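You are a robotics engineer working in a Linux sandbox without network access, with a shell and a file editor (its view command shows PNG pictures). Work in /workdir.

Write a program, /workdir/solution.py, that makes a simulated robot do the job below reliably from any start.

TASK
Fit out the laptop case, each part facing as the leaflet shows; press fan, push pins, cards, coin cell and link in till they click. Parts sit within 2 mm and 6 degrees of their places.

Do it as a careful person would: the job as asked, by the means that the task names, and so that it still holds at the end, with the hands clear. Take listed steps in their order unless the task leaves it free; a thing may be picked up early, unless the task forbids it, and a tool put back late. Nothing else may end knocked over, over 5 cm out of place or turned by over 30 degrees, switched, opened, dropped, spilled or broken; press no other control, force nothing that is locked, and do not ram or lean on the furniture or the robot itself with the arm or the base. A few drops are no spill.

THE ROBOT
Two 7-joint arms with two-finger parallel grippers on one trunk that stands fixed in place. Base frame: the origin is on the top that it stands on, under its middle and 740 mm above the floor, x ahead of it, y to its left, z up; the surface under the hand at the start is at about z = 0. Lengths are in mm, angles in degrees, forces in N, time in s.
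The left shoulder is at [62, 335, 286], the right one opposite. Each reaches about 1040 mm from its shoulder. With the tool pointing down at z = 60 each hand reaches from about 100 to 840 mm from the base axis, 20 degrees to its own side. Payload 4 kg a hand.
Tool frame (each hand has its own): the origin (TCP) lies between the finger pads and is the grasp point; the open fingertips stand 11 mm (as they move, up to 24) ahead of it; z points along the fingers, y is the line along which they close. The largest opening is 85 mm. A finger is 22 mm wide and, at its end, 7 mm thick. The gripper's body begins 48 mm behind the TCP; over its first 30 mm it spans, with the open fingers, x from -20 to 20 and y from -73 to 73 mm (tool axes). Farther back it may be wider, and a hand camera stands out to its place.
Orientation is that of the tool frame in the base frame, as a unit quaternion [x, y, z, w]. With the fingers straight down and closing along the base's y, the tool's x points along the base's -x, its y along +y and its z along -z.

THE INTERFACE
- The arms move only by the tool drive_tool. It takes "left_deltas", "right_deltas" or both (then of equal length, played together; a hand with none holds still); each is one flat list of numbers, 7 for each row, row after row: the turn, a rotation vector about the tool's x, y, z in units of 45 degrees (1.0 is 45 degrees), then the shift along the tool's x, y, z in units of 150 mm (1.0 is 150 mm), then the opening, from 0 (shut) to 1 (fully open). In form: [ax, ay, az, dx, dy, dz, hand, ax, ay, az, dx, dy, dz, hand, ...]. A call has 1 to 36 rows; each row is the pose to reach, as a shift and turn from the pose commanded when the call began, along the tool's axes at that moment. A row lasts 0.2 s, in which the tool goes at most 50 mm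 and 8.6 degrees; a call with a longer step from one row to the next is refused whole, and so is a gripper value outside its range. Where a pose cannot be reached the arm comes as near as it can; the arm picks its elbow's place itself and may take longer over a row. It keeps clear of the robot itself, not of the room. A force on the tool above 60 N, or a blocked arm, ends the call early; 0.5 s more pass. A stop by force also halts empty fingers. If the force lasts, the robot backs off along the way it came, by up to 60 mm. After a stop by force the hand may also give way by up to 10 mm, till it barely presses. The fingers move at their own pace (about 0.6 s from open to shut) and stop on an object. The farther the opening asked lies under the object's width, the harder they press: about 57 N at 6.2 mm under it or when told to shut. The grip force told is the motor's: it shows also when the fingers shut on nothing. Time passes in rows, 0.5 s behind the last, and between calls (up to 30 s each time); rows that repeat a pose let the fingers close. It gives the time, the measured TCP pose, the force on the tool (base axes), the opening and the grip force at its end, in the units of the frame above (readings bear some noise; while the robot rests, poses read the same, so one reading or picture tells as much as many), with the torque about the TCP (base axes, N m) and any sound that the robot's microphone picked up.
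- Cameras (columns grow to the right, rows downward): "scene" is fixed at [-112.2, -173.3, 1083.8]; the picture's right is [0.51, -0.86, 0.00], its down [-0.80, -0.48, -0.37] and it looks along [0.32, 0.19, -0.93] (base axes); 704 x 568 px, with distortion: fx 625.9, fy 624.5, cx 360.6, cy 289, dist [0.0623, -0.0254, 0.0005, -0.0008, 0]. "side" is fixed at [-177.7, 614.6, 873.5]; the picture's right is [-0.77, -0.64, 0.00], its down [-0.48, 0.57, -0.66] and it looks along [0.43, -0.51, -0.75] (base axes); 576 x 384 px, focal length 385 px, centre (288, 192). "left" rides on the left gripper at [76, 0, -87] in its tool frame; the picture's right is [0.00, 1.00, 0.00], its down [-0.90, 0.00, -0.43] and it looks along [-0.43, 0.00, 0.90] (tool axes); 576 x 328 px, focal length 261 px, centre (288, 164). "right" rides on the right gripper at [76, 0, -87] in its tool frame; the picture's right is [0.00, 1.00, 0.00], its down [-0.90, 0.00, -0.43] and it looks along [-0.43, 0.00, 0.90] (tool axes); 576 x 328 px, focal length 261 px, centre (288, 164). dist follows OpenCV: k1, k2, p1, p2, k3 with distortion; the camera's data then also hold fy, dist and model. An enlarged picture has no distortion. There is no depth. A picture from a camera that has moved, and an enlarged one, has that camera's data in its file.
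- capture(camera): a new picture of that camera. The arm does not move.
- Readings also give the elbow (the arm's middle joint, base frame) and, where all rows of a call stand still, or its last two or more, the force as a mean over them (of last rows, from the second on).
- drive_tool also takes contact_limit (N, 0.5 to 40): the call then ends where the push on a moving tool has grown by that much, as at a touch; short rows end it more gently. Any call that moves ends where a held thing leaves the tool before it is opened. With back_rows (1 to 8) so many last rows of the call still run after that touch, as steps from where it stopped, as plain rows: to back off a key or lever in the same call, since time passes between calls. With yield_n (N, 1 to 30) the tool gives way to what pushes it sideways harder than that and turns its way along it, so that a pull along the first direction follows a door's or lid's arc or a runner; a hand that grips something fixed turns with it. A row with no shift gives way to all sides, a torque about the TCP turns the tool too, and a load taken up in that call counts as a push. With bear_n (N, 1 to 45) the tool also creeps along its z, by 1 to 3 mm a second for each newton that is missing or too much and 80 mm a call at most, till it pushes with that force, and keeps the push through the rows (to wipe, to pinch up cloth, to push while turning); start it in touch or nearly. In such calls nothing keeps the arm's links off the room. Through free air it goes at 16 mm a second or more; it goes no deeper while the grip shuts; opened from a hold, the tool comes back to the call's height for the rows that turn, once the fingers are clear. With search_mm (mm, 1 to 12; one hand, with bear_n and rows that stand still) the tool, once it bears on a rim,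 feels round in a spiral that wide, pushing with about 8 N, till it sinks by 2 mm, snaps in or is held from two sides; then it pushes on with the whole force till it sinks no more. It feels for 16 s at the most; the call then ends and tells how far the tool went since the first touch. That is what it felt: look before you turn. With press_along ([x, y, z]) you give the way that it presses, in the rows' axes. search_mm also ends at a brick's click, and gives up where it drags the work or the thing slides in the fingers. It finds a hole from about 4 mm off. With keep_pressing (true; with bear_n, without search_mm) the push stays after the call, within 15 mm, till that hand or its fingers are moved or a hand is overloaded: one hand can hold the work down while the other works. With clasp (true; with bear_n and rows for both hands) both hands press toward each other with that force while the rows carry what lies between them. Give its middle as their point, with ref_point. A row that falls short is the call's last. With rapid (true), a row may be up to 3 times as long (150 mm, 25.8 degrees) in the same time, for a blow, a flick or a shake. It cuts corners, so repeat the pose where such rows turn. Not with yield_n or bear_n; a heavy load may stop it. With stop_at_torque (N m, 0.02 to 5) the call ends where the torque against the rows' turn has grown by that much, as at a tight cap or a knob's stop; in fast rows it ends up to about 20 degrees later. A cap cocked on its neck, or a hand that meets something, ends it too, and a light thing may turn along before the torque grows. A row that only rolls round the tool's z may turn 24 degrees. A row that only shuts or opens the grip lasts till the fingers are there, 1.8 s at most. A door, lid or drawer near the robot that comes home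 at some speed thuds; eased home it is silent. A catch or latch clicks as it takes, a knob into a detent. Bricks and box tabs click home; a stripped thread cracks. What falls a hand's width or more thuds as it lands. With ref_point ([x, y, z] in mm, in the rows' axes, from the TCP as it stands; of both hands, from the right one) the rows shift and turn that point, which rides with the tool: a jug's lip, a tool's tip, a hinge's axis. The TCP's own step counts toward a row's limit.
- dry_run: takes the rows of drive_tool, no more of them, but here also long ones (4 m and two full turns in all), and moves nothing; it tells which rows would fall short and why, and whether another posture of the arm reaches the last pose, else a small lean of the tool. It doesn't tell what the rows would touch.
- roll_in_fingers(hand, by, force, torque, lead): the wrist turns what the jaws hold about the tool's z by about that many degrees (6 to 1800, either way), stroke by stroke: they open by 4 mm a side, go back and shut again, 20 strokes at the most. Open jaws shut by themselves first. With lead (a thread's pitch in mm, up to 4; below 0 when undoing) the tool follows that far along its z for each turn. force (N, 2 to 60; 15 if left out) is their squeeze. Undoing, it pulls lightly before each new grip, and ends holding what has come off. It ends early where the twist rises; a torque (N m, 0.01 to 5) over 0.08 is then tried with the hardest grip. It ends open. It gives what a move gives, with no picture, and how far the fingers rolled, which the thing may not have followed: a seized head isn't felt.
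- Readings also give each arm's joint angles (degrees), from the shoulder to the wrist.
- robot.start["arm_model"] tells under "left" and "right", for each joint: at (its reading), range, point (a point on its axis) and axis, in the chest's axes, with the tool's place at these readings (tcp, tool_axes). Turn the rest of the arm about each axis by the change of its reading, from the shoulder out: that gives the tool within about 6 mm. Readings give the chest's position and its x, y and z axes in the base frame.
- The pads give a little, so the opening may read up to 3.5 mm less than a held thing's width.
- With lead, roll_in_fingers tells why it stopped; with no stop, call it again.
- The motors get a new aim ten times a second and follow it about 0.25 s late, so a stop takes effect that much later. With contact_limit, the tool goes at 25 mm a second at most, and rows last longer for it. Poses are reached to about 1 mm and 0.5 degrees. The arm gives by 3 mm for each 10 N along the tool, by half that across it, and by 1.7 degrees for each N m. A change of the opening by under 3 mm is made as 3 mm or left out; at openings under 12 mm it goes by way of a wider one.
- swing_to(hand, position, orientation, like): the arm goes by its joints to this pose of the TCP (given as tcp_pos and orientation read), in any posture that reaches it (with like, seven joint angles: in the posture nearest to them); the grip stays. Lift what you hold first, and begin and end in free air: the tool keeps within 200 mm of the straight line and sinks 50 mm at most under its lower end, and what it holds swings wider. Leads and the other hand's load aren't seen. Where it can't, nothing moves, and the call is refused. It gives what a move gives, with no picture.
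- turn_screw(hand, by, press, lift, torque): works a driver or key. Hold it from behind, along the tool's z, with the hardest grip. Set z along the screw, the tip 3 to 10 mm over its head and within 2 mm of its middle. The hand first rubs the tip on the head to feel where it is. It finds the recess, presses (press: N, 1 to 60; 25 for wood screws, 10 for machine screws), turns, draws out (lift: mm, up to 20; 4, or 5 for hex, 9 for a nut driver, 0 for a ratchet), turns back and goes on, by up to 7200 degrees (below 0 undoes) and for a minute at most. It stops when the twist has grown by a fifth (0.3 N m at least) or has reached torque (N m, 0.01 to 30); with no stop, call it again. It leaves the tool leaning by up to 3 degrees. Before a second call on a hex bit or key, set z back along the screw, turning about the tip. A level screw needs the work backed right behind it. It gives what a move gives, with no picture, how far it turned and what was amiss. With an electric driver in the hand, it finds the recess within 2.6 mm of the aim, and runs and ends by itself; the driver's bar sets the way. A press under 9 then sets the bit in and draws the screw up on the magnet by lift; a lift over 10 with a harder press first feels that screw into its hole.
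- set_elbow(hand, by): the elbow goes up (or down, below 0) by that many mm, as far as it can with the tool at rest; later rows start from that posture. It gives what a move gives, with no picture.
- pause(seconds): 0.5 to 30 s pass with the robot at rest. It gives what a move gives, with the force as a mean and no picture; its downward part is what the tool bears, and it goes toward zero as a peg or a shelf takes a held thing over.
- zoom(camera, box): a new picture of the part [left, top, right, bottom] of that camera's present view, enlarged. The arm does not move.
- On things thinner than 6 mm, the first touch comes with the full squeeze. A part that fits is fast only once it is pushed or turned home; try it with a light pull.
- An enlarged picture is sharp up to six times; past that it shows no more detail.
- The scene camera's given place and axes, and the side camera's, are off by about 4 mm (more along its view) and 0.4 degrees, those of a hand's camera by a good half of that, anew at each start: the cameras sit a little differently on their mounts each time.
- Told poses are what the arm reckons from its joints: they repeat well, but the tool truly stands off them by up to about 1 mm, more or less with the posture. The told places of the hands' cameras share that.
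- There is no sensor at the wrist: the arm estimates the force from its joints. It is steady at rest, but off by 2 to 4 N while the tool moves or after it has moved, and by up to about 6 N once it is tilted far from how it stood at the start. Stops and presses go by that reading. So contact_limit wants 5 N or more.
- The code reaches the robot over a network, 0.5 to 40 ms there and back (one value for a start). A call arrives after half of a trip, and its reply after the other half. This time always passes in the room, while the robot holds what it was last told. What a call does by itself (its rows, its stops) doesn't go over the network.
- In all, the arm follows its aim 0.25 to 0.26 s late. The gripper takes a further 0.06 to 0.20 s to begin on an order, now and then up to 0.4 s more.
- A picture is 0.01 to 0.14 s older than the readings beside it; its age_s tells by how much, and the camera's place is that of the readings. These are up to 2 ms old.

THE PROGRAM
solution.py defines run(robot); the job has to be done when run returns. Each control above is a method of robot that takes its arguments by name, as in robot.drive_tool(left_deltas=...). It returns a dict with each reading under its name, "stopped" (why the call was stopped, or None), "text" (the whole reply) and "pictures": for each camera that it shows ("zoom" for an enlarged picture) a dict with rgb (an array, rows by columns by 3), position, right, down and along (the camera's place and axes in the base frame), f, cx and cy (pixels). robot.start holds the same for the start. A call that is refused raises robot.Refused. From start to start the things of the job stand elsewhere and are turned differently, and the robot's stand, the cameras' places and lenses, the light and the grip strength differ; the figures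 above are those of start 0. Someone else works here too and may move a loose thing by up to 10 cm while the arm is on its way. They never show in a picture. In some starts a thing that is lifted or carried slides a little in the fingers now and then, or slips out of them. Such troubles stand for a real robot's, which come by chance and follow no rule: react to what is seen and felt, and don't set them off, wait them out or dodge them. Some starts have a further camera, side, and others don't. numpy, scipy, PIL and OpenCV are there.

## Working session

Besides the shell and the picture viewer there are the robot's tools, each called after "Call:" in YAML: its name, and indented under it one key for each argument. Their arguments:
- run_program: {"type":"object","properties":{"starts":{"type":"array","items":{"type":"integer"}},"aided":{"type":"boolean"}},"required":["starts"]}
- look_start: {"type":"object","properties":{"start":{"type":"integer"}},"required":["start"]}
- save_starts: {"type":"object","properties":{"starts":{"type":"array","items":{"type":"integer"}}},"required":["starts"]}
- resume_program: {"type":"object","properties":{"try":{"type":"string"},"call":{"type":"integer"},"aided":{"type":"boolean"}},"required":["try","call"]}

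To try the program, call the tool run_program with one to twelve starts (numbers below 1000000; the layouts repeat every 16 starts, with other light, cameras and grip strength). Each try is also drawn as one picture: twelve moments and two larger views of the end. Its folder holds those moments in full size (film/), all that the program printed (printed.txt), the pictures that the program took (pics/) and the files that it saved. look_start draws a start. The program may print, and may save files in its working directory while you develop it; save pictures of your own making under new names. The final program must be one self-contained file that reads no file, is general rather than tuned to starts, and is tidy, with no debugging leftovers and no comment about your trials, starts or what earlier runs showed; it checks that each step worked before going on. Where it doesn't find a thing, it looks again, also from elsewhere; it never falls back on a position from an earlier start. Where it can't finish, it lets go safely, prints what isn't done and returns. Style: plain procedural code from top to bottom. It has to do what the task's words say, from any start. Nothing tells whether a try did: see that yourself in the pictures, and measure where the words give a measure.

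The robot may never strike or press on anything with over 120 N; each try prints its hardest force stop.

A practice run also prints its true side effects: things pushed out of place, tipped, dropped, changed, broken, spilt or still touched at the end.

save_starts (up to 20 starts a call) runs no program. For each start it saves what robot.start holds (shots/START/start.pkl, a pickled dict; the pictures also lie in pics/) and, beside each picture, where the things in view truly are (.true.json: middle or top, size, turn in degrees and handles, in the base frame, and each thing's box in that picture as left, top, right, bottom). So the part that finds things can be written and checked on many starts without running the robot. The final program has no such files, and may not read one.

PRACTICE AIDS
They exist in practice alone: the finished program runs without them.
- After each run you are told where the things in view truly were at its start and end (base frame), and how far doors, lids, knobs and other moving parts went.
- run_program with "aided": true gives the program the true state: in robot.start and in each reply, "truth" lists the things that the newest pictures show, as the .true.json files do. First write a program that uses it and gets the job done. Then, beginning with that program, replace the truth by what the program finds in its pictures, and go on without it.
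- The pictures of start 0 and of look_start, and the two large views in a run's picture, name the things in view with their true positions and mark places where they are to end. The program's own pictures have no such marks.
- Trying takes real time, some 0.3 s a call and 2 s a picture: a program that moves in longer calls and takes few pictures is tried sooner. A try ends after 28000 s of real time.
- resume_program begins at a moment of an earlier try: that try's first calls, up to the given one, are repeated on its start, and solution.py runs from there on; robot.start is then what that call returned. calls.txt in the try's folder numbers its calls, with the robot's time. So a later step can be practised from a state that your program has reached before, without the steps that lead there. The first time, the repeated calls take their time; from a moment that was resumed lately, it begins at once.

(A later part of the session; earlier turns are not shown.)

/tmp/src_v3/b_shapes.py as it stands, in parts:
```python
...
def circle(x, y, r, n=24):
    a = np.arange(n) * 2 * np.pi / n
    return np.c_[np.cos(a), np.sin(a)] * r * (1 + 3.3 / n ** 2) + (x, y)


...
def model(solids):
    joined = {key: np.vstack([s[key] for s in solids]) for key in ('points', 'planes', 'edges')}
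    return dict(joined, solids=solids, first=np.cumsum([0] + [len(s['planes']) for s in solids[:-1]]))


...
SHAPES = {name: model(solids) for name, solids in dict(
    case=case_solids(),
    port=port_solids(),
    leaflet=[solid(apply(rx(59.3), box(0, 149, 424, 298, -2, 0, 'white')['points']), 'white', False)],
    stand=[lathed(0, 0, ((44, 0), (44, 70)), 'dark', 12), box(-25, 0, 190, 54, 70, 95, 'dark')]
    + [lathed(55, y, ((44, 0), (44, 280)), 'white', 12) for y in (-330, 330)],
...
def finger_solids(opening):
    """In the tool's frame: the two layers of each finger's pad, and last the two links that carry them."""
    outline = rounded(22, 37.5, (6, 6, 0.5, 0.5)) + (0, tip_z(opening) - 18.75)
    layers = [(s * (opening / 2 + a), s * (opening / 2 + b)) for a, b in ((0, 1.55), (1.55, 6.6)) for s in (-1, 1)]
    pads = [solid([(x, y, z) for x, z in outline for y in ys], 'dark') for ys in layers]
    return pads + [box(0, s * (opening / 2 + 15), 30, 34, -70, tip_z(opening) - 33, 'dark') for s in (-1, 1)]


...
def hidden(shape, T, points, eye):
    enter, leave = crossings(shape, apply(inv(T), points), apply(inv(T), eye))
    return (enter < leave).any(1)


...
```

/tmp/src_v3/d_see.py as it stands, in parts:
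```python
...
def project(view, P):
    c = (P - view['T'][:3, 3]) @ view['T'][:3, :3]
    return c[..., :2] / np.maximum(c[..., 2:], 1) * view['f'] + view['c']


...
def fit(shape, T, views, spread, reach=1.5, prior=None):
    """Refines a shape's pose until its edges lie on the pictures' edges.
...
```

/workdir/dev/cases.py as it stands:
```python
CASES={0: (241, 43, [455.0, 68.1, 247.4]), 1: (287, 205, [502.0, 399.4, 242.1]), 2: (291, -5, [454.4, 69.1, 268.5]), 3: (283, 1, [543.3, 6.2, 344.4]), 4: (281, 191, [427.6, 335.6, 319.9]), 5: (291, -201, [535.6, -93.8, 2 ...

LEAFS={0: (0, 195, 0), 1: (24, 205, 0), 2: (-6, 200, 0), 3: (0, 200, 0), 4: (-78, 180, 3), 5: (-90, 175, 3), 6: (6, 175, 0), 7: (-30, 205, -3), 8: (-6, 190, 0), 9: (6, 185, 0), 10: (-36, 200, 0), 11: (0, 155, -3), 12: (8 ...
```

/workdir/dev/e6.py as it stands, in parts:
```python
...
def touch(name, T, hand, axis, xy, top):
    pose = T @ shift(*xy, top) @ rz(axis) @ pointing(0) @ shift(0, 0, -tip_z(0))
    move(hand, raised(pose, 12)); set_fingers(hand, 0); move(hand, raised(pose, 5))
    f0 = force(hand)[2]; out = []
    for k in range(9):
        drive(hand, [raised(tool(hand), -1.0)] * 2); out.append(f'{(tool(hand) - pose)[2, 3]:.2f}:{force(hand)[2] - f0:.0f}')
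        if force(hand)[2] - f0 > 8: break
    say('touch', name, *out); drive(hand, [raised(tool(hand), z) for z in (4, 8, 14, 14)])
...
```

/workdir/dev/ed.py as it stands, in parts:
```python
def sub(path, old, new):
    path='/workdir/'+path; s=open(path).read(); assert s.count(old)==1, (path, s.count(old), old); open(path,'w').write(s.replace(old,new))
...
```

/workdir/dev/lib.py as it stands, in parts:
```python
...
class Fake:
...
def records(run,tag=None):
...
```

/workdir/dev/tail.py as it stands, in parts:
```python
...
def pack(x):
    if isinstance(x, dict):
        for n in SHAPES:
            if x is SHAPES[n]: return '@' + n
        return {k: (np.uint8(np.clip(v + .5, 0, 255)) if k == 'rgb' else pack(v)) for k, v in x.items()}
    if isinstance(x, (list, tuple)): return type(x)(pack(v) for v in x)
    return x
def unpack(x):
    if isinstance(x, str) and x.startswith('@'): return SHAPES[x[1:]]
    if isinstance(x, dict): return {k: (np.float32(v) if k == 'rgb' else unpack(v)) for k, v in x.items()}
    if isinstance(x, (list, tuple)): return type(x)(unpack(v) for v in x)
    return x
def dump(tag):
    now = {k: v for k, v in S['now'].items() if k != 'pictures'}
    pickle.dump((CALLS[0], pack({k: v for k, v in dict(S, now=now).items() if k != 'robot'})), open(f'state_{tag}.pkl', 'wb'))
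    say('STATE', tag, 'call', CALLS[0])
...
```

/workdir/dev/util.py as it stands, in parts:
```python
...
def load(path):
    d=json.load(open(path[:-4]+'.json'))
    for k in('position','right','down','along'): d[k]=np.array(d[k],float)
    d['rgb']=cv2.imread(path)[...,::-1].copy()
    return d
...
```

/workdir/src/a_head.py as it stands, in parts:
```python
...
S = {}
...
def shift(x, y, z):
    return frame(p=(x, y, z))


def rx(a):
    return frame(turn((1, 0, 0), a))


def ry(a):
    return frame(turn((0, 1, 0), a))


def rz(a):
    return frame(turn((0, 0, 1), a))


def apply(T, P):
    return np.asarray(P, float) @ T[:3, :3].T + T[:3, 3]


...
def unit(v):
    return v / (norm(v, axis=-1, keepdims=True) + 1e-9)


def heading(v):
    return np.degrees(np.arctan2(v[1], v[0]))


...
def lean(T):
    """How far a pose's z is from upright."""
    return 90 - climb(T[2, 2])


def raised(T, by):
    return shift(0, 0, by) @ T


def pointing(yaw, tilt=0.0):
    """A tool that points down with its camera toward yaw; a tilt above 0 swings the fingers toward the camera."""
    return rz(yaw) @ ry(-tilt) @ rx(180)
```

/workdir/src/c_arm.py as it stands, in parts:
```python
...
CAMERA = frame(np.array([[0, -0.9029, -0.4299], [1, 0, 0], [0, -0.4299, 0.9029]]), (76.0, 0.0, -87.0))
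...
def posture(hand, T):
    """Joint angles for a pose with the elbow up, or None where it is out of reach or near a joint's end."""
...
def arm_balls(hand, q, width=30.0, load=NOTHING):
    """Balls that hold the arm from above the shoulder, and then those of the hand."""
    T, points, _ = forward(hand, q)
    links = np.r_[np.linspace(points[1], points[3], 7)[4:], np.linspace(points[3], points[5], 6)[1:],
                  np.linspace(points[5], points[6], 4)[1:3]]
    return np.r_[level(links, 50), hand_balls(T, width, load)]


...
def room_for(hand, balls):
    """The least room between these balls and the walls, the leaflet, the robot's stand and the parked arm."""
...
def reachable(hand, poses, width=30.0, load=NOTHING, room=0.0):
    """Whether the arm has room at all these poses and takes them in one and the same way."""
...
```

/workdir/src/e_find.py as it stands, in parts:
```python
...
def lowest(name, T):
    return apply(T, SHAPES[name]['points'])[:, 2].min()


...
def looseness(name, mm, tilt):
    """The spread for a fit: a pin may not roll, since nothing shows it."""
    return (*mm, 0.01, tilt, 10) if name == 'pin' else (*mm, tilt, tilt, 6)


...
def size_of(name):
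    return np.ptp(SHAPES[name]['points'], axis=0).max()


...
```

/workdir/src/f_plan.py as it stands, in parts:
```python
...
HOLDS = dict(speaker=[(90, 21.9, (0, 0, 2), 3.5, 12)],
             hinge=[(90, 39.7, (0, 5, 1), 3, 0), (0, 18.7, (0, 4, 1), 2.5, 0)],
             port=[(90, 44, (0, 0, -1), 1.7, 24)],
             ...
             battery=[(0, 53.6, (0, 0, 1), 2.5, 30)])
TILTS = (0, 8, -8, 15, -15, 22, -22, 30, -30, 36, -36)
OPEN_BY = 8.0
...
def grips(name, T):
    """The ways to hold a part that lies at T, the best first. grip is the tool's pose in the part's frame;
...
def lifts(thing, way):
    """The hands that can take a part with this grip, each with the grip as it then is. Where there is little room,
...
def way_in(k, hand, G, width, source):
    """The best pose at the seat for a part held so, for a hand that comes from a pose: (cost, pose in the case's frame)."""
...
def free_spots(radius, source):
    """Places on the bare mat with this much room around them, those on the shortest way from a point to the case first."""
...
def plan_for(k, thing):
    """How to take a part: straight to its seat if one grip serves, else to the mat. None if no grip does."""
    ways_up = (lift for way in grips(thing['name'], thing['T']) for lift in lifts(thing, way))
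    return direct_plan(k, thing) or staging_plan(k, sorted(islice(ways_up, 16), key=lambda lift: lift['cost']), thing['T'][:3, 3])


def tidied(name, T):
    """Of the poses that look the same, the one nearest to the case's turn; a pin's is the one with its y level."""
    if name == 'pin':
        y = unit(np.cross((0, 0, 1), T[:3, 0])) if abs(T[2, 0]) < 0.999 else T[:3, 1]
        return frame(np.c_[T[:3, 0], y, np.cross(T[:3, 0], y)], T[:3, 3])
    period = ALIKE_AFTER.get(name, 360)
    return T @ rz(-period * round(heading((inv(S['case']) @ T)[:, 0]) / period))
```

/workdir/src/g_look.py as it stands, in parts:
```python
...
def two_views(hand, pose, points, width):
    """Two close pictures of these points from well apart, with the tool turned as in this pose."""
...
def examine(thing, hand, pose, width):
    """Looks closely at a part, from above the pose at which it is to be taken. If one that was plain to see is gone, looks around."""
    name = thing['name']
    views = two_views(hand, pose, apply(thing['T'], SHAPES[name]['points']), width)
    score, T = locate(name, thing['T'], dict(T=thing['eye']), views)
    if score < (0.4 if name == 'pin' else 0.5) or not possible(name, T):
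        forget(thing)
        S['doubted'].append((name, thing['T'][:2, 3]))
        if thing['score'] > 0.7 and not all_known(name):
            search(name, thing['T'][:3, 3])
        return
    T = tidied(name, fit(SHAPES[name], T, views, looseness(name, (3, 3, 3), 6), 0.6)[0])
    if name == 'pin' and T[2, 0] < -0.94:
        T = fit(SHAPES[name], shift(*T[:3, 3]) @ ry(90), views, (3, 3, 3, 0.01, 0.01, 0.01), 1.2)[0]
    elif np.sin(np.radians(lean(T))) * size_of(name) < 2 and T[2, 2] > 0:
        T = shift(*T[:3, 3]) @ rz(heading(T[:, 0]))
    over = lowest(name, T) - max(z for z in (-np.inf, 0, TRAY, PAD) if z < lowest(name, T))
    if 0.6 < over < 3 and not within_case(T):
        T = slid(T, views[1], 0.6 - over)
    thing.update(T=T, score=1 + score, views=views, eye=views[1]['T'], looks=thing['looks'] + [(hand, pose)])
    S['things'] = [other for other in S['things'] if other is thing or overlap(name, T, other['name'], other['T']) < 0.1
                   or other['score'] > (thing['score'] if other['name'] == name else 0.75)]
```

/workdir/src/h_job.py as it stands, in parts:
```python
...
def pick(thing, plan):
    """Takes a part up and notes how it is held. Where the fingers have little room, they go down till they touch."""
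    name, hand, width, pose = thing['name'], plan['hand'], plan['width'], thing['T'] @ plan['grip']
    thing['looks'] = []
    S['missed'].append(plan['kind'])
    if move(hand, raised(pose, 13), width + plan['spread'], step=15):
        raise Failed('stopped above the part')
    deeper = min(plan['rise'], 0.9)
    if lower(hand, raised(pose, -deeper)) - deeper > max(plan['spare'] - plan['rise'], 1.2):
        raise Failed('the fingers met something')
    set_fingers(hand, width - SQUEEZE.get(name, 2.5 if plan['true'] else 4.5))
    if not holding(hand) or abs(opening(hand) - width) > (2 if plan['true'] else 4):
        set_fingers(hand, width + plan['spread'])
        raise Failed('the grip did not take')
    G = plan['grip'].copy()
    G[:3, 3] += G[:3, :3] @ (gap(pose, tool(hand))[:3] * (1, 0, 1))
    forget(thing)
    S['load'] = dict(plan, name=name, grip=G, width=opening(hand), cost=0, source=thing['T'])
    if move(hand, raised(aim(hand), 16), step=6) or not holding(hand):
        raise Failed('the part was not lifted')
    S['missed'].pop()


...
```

View /tmp/a.png

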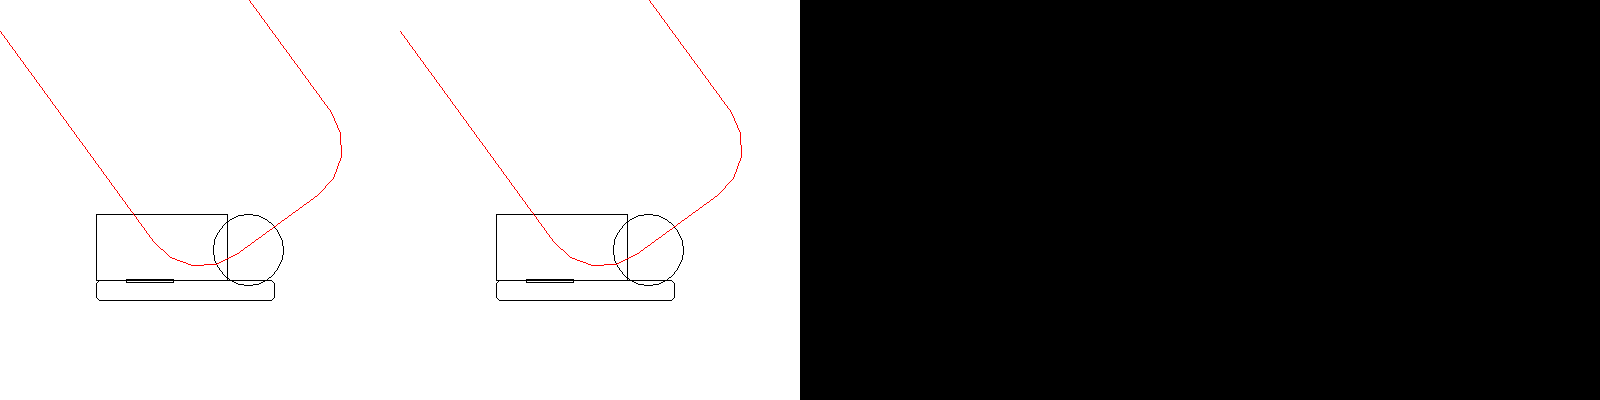

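```bash
cd /workdir; cat dev/v10.py; sed -n '/\[501\]/,/\[615\]/p' runs/028_start11/log.txt | cut -c1-200 | head -20
```

```text
import sys
src=open('/workdir/dev/v9.py').read()
head,tail=src.split("LEAF={")
exec(head)
_route=route
def route(hand,end,load,refused):
    t=time.time(); r=_route(hand,end,load,refused)
    if r is None:
        q0,q1=joints(hand),posture(hand,end)
        print('  NOWAY',hand,'from',tool(hand)[:3,3].round(),q0.round(),'room',round(room_for(hand,arm_balls(hand,q0,opening(hand),load))),'bot',round(bottom(arm_balls(hand,q0,opening(hand),load))),'to',end[:3,3].round(),None if q1 is None else (q1.round(),round(room_for(hand,arm_balls(hand,q1,opening(hand),load))),round(bottom(arm_balls(hand,q1,opening(hand),load)))),'open',round(opening(hand)),len(load),f'{time.time()-t:.1f}s')
        pickle.dump((hand,end,load,{k:v for k,v in S.items() if k!='robot'}),open(f'/tmp/noway_{k}_{len(FAILS)}.pkl','wb')); FAILS.append(1)
    return r
FAILS=[]
exec("LEAF={"+tail)
[501] locate 8 hinge 0.64 [244.4 360.8  14.2] yaw -81 lean 56.8 moved 0 TRUE(251,361,14 yaw -80 tilt 56 z[4, 25])
[529] locate 10 hinge 0.71 [182.  349.2  14. ] yaw -81 lean 2.6 moved 3 TRUE(187,349,18 yaw -81 tilt 0 z[13, 22])
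[529] two_views FAILED there is no second view
[529] failed: there is no second view
[537] locate 12 hinge 0.71 [182.6 349.3  14.2] yaw -81 lean 3.3 moved 1 TRUE(187,349,18 yaw -81 tilt 0 z[13, 22])
[570] refused left [ -0.8   2.2 -13.7  87.9  -6.2  83.7  47.5] -> [84. -3.  0. 93. -9. 92. 96.] [404. 217. 400.] [ 39.  45. 402.] other [-48.  -15.9   1.5  92.1   0.4 103.8  -0.4]
[574] refused left [42.1  2.9 -9.4 94.9 -4.3 83.2 68.5] -> [84. -3.  0. 93. -9. 92. 96.] [244.  61. 355.] [ 39.  45. 402.] other [-48.  -15.9   1.5  92.1   0.4 103.8  -0.4]
[615] seek hinge 0.77(172,-88,14) 0.74(169,187,13) 0.66(256,359,-1) 0.46(183,346,2) 0.48(401,529,13)
```

```bash
cd /workdir; cat dev/v9.py; cat > /tmp/t.py <<'E'
exec(open('/workdir/dev/lib.py').read())
exec(open('/workdir/dev/r1.py').read().split("def dump(tag)")[0].split("def pack(x)")[1].join(["def pack(x)",""]))
S.update(unpack(pickle.load(open('/workdir/runs/027_start11/state_3.pkl','rb'))[1])); S['robot']=Fake(0)
act=fake_act
R=records('028_start11',['locate'])
for r in R[4:6]:
    T=r['r'][1]; T=shift(*T[:3,3])@rz(heading(T[:,0])); print(r['views'][1]['hand'],r['views'][1]['tool'][:3,3],180-lean(r['views'][1]['tool']))
    th=dict(name='hinge',T=T,views=r['views'],looks=[],score=1.7)
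    for w in grips('hinge',T):
        for l in lifts(th,w):
            P=T@l['grip']; print(l['hand'],l['kind'],round(l['cost'],1),'tilt',round(180-lean(P)),P[:3,3].round(),P[:3,2].round(1),'rise',round(l['rise'],1),'in',round(way_in(3,l['hand'],l['grip'],l['width'],P)[0],1), 'room',round(room_for(l['hand'],arm_balls(l['hand'],posture(l['hand'],P),48))))
    break
E
python3 /tmp/t.py
```

```text
exec(open('/workdir/dev/lib.py').read())
def free_spots(radius,source):
    x,y=np.meshgrid(np.arange(*S['bench'][:,0],24),np.arange(*S['bench'][:,1],24)); P=np.stack([x,y,0*x],-1).reshape(-1,3); c=S['case'][:3,3]; d=np.abs(P-c)
    ok=~((d[:,0]<120+radius)&(d[:,1]<174+radius))&~((d[:,0]<190+radius)&(d[:,1]<520+radius)&(d[:,1]>220-radius))&~((P[:,0]>c[0]+175-radius)&(d[:,1]<240+radius))
    ok&=(P[:,:2]>S['bench'][0]+radius).all(1)&(P[:,:2]<S['bench'][1]-radius).all(1)
    for b in ((0,0),(55,330),(55,-330)): ok&=norm(P[:,:2]-b,axis=1)>60+radius
    P=P[ok]; return P[np.argsort(detour(P,source))]
TR=dict(load=None,high=0,n=0,sweep=0)
def act(name,**a):
    if name=='swing_to':
        TR['n']+=1; TR['sweep']+=sweep(joints(a['hand']),np.array(a['like']))
        if TR['load'] is not None:
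            for q in np.linspace(joints(a['hand']),a['like'],10): TR['high']=max(TR['high'],bottom(arm_balls(a['hand'],q,30,TR['load'])[-len(TR['load']):]))
    return fake_act(name,**a)
def look(*a): return None
def zoom(*a): return {}
def carry(hand,T,load):
    TR.update(load=load,high=0); n=TR['n']; travel(hand,T,load); TR['load']=None; return f"^{TR['high']:.0f}/{TR['n']-n}"
LEAF={0:175,10:192}
for k in map(int,sys.argv[1].split(',')):
    wake(Fake(k)); cx,cy=CASES[k][:2]; cx={0:236,2:283,10:233,13:285}.get(k,cx); cy={0:51,13:-201,4:199}.get(k,cy)
    S['case']=shift(cx,cy,0)@rz(-90); set_bench([(cx-390,cy-650),(cx+410,cy+650)]); S['leaflet']=S['case']@shift(*LEAFS[k][:2],0)@rz(LEAFS[k][2])
    for h in SIDE: swing(h,parking(h),posture(h,parking(h)))
    set_bench(S['bench']); TR.update(n=0,sweep=0)
    for n,T in layout(k): note(n,T,1)
    out=[]; t0=time.time(); survey()
    for i,(n,place,_) in enumerate(STEPS):
      try:
        overview(*vantage(S['case'][:3,3],370,thrift=1000))
        for _ in range(3):
            c=[t for t in S['things'] if t['name']==n]
            if not c: break
            O=[(plan_for(i,t),t) for t in c]; O.sort(key=lambda o:o[0]['cost'] if o[0] else 99); o,t=O[0]; forget(t)
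            if not o: out.append(f"{n.upper()}({t['T'][0,3]:.0f},{t['T'][1,3]:.0f})"); break
            h=o['hand']; pose=t['T']@o['grip']; two_views(h,pose,apply(t['T'],SHAPES[n]['points']),o['width']); move(h,raised(pose,16),o['width'])
            load=load_of(n,o['grip']); s=f"{n[:3]}:{h[0]}{180-lean(pose):.0f}"
            if 'seat' in o:
                s+=carry(h,raised(S['case']@o['seat']@o['grip'],HOVER),load); 
                if TR['high']>55 or n=='pin' or len(sys.argv)>2: out.append(s)
                h,local=press_pose(i,o['seat']); two_views(h,S['case']@local,apply(S['case']@home(i),SHAPES[n]['points']),30); break
            s+=carry(h,raised(put_pose(n,o['rest'],o['grip'],o['width']),22),load); out.append(s+f">({o['rest'][0,3]:.0f},{o['rest'][1,3]:.0f})"); note(n,o['rest'],1)
      except Failed as e: out.append(f'!!{n}:{e}'); TR['load']=None
      S['placed'][i]=home(i)
    print(k,*out,f"| swings {TR['n']} sweep {TR['sweep']:.0f} cpu {time.time()-t0:.0f}s",flush=True)Traceback (most recent call last):
  File "/tmp/t.py", line 2, in <module>
    exec(open('/workdir/dev/r1.py').read().split("def dump(tag)")[0].split("def pack(x)")[1].join(["def pack(x)",""]))
         ~~~~~~~~~~~~~~~~~~~~~~~~~~~~~~~~~~~~~~~~~~~~~~~~~~~~~~~~~~~~~~~~~~~~~~~~~~~~~~~~^^^
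IndexError: list index out of range
```

```bash
cd /workdir; cat >> dev/lib.py <<'E'
def unpack(x):
    if isinstance(x, str) and x.startswith('@'): return SHAPES[x[1:]]
    if isinstance(x, dict): return {k: (np.float32(v) if k == 'rgb' else unpack(v)) for k, v in x.items()}
    if isinstance(x, (list, tuple)): return type(x)(unpack(v) for v in x)
    return x
def load_state(p):
    S.clear(); S.update(unpack(pickle.load(open(f'/workdir/runs/{p}.pkl','rb'))[1])); S['robot']=Fake(0)
E
sed -i "2,3d" /tmp/t.py; sed -i "1a load_state('027_start11/state_3')" /tmp/t.py; python3 /tmp/t.py
```

```text
right [188.31 348.98  83.22] 7.872768355589955
left (0, 0, True) 12.1 tilt 30 [191. 351.  40.] [-0.5 -0.1 -0.9] rise 0.0 in inf room 58
left (0, 0, True) 12.7 tilt 36 [192. 351.  40.] [-0.6 -0.1 -0.8] rise 0.0 in inf room 59
```

```bash
cd /workdir; cat > /tmp/t.py <<'E'
exec(open('/workdir/dev/lib.py').read())
load_state('027_start11/state_3')
act=fake_act
r=records('028_start11',['locate'])[4]
T=r['r'][1]; T=shift(*T[:3,3])@rz(heading(T[:,0]))
th=dict(name='hinge',T=T,views=r['views'],looks=[],score=1.7)
for w in grips('hinge',T):
  for l in lifts(th,w):
    pose=T@l['grip']; hand=l['hand']; points=apply(T,SHAPES['hinge']['points']); width=l['width']
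    last, middle, wide = raised(pose, 45), points.mean(0), min(width + 36, 85)
    print('tilt',180-lean(pose))
    for off in [(-65, 0, 75), (-30, 55, 75), (-30, -55, 75), (-45, 0, 95), (0, 55, 60), (0, -55, 60), (45, 0, 60), (-35, 0, 45),(0, 40, 45), (0, -40, 45), (70, 0, 100), (0, 0, 130)]+[(*p,z) for z in (45,90) for p in circle(0,0,70,8)]:
        U=shift(*apply(rz(heading(pose[:, 1]) + 90), off)) @ pose
        camera = dict(T=U @ CAMERA, f=261.4, c=np.array([288, 164]))
        print(np.round(off), round(np.degrees(np.arccos(unit(camera['T'][:3, 3] - middle) @ unit((last @ CAMERA)[:3, 3] - middle)))), (project(camera, middle) - (288, 130)).round(), hidden(model(finger_solids(wide)), U, middle[None], camera['T'][:3, 3])[0], reachable(hand, (U,), wide),reachable(hand, (last,), wide), reachable(hand, (U, last), wide))
    break
  else: continue
  break
E
python3 /tmp/t.py
```

```text
tilt 30.0
[-65   0  75] 27 [   0. -151.] False False True False
[-30  55  75] 24 [ 98. -79.] False True True True
[-30 -55  75] 24 [-98. -79.] False True True True
[-45   0  95] 23 [   0. -125.] False True True True
[ 0 55 60] 19 [ 88. -21.] False True True True
[  0 -55  60] 19 [-88. -21.] False True True True
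[45  0 60] 6 [ 0. 23.] False True True True
[-35   0  45] 10 [  0. -53.] False True True True
[ 0 40 45] 14 [68. -3.] False True True True
[  0 -40  45] 14 [-68.  -3.] False True True True
[ 70   0 100] 2 [0. 4.] False True True True
[  0   0 130] 16 [  0. -84.] False True True True
[74.  0. 45.] 13 [ 0. 58.] False True True True
[52. 52. 45.] 18 [69. 44.] False True True True
[ 0. 74. 45.] 25 [124.  -3.] False True True True
[-52.  52.  45.] 28 [122. -86.] False False True False
[-74.   0.  45.] 26 [   0. -143.] False False True False
[-52. -52.  45.] 28 [-122.  -86.] False False True False
[ -0. -74.  45.] 25 [-124.   -3.] False True True True
[ 52. -52.  45.] 18 [-69.  44.] False True True True
[74.  0. 90.] 4 [ 0. 15.] False True True True
[52. 52. 90.] 13 [61. -1.] False True True True
[ 0. 74. 90.] 23 [107. -52.] False True True True
[-52.  52.  90.] 30 [  99. -134.] False True True True
[-74.   0.  90.] 32 [   0. -186.] False False True False
[-52. -52.  90.] 30 [ -99. -134.] False True True True
[ -0. -74.  90.] 23 [-107.  -52.] False True True True
[ 52. -52.  90.] 13 [-61.  -1.] False True True True
```

```bash
cd /workdir; cat > /tmp/t.py <<'E'
exec(open('/workdir/dev/lib.py').read())
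load_state('027_start11/state_3')
act=fake_act; look=lambda *a: None
r=records('028_start11',['locate'])[4]; name='hinge'; views=r['views']
T=r['r'][1]; T = tidied(name, fit(SHAPES[name], T, views, looseness(name, (3, 3, 3), 6), 0.6)[0]); print(T[:3,3],lean(T),lowest(name,T))
for lev in (0,1):
  if lev: T=shift(*T[:3,3])@rz(heading(T[:,0]))
  S['missed']=[(0,0,True)]*2; S['barred']=[]
  th=dict(name='hinge',T=T,views=r['views'],looks=[('right',shift(188,349,38)@pointing(0))],score=1.7)
  p=plan_for(3,th); P=T@p['grip']; print(p['hand'],p['cost'],p['kind'],180-lean(P),P[:3,3],P[:3,2],'rest' in p)
  try: two_views(p['hand'],P,apply(T,SHAPES[name]['points']),p['width'])
  except Failed as e: print(e, reachable(p['hand'],[raised(P,45)],48),reachable(p['hand'],[raised(P,45)],76))
E
python3 /tmp/t.py
```

```text
[181.98 349.15  14.03] 2.571165358552477 13.231922555378567Traceback (most recent call last):
  File "/tmp/t.py", line 10, in <module>
    p=plan_for(3,th); P=T@p['grip']; print(p['hand'],p['cost'],p['kind'],180-lean(P),P[:3,3],P[:3,2],'rest' in p)
                          ~^^^^^^^^
TypeError: 'NoneType' object is not subscriptable
```

```bash
cd /workdir; cat > /tmp/t.py <<'E'
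exec(open('/workdir/dev/lib.py').read())
load_state('027_start11/state_3')
act=fake_act; look=lambda *a: None
r=records('028_start11',['locate'])[4]; name='hinge'; views=r['views']
T=r['r'][1]; T=shift(*T[:3,3])@rz(heading(T[:,0]))
for dx in (-3,0,3,6):
  U=shift(dx,0,0)@T; S['missed']=[]; S['barred']=[]
  th=dict(name='hinge',T=U,views=r['views'],looks=[],score=1.7)
  L=[l for w in grips(name,U) for l in lifts(th,w)]
  print(dx,[(l['hand'][0],l['kind'][0],round(180-lean(U@l['grip'])),round(l['cost'],1)) for l in L])
  p=plan_for(3,th)
  if p:
    P=U@p['grip']; print('  ',p['hand'],p['cost'],p['kind'],180-lean(P),P[:3,3],P[:3,2],'rest' in p)
    try: two_views(p['hand'],P,apply(U,SHAPES[name]['points']),p['width'])
    except Failed as e: print(e, reachable(p['hand'],[raised(P,45)],48),reachable(p['hand'],[raised(P,45)],76))
sp=free_spots(norm(SHAPES[name]['points'], axis=1).max() + 30,T[:3,3]); print(len(sp),sp[:8,:2].tolist())
E
python3 /tmp/t.py
```

```text
-3 [('l', 0, 30, np.float64(4.1)), ('l', 0, 36, np.float64(4.7))]
   left 17.07884824705621 (0, 0, True) 36.0 [189.48 350.83  39.87] [-0.58 -0.09 -0.81] True
0 [('l', 0, 30, np.float64(4.1)), ('l', 0, 36, np.float64(4.7))]
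   left 17.065187376510902 (0, 0, True) 36.0 [192.48 350.83  39.87] [-0.58 -0.09 -0.81] True
3 [('l', 0, 22, np.float64(3.4)), ('l', 0, 30, np.float64(4.1)), ('l', 0, 36, np.float64(4.7)), ('r', 1, 36, np.float64(5.3)), ('r', 1, 36, np.float64(5.3))]
   left 17.05224569156945 (0, 0, True) 36.0 [195.48 350.83  39.87] [-0.58 -0.09 -0.81] True
6 [('l', 0, 22, np.float64(3.4)), ('l', 0, 30, np.float64(4.1)), ('l', 0, 36, np.float64(4.7)), ('r', 1, 30, np.float64(4.6)), ('r', 1, 36, np.float64(5.3)), ('r', 1, 36, np.float64(5.3))]
   left 17.039997842364308 (0, 0, True) 36.0 [198.48 350.83  39.87] [-0.58 -0.09 -0.81] True
325 [[60.91384948660047, 143.4904733577065], [60.91384948660047, 167.4904733577065], [60.91384948660047, 119.49047335770649], [60.91384948660047, 191.4904733577065], [60.91384948660047, 95.49047335770649], [60.91384948660047, 215.4904733577065], [36.91384948660047, 167.4904733577065], [36.91384948660047, 143.4904733577065]]
```

```bash
cd /workdir; python3 - <<'E'
exec(open('/workdir/dev/ed.py').read())
sub('src/f_plan.py',"30, -30, 36, -36)","30, -30, 36, -36, 43, -43)")
sub('src/f_plan.py',"hinge=[(90, 39.7, (0, 5, 1), 3, 0)","hinge=[(90, 39.7, (0, 5, 0), 4, 0)")
sub('src/g_look.py',"size_of(name) < 2 and T[2, 2] > 0","size_of(name) < 3 and T[2, 2] > 0")
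sub('src/h_job.py','''Where the fingers have little room, they go down till they touch."""''','''Where the fingers have little room, they go down till they touch;
    a grip that has failed before is taken deeper."""''')
sub('src/h_job.py',"    deeper = min(plan['rise'], 0.9)\n","    deeper = min(plan['rise'], 0.9) + 1.5 * (S['missed'].count(plan['kind']) > 1)\n")
E
cat > /tmp/t.py <<'E'
exec(open('/workdir/dev/lib.py').read())
load_state('027_start11/state_3')
act=fake_act; look=lambda *a: None
r=records('028_start11',['locate'])[4]; name='hinge'; views=r['views']
T=r['r'][1]; T=shift(*T[:3,3])@rz(heading(T[:,0]))
for dx,a,b in ((0,0,0),(-15,0,0),(-30,0,0),(0,5,0),(0,-5,0),(0,0,5),(0,0,-5)):
  U=shift(dx,0,0)@T@rx(a)@ry(b); S['missed']=[]; S['barred']=[]
  th=dict(name='hinge',T=U,views=r['views'],looks=[],score=1.7)
  L=[l for w in grips(name,U) for l in lifts(th,w)]
  print(dx,a,b,[(l['hand'][0],l['kind'][0],round(180-lean(U@l['grip'])),float(round(l['cost'],1))) for l in L])
  p=plan_for(3,th)
  if p:
    P=U@p['grip']; print('  ',p['hand'],round(p['cost']),p['kind'],round(180-lean(P)),P[:3,3],p['rest'][:2,3])
    try: two_views(p['hand'],P,apply(U,SHAPES[name]['points']),p['width'])
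    except Failed as e: print(e, reachable(p['hand'],[raised(P,45)],48),reachable(p['hand'],[raised(P,45)],76))
E
python3 /tmp/t.py
```

```text
0 0 0 [('l', 0, 30, 4.1), ('l', 0, 36, 4.7), ('l', 0, 43, 5.5), ('r', 1, 43, 6.2), ('l', 1, 43, 6.8), ('r', 1, 43, 6.2), ('l', 1, 43, 6.8)]
   left 17 (0, 0, True) 36 [192.8  350.88  38.87] [ 60.91 143.49]
-15 0 0 [('l', 0, 30, 4.2), ('l', 0, 36, 4.8), ('l', 0, 43, 5.5)]
   left 17 (0, 0, True) 36 [177.8  350.88  38.87] [ 60.91 143.49]
-30 0 0 [('l', 0, 30, 4.4), ('l', 0, 36, 4.9), ('l', 0, 43, 5.5)]
   left 17 (0, 0, True) 36 [162.8  350.88  38.87] [ 60.91 143.49]
0 5 0 [('l', 0, 25, 4.3), ('l', 0, 31, 4.8), ('l', 0, 38, 5.5), ('r', 1, 43, 7.4), ('l', 1, 43, 8.1), ('r', 1, 43, 7.4), ('l', 1, 43, 8.1)]
   left 17 (0, 0, True) 31 [190.62 350.53  39.73] [ 60.91 143.49]
0 -5 0 [('r', 0, 5, 0.6), ('l', 0, 27, 3.2), ('l', 0, 35, 3.9), ('l', 0, 41, 4.6), ('r', 1, 30, 4.6), ('r', 1, 30, 4.6), ('r', 1, 36, 5.3), ('r', 1, 36, 5.3), ('r', 1, 43, 6.2), ('l', 1, 43, 6.7), ('r', 1, 43, 6.2), ('l', 1, 43, 6.7), ('r', 1, 43, 7.4), ('l', 1, 43, 8.1), ('r', 1, 43, 7.4), ('l', 1, 43, 8.1)]
   left 17 (0, 0, True) 41 [194.9  351.21  37.82] [ 60.91 143.49]
0 0 5 [('r', 0, 9, 1.4), ('r', 0, 16, 2.5), ('l', 0, 23, 3.4), ('l', 0, 30, 4.1), ('l', 0, 36, 4.7), ('l', 0, 30, 5.3), ('r', 1, 41, 5.3), ('r', 1, 41, 5.3), ('l', 0, 43, 5.5), ('l', 0, 36, 5.9), ('r', 1, 48, 6.2), ('l', 0, 43, 6.7)]
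   right 13 (0, 0, True) 9 [190.05 348.32  37.96] [ 60.91 143.49]
0 0 -5 [('l', 0, 23, 3.4), ('l', 0, 30, 4.1), ('l', 0, 36, 4.7), ('l', 0, 30, 5.3), ('l', 0, 43, 5.5), ('l', 0, 36, 5.9), ('l', 0, 43, 6.7)]
   left 17 (0, 0, True) 36 [192.46 353.02  38.78] [ 60.91 143.49]
```

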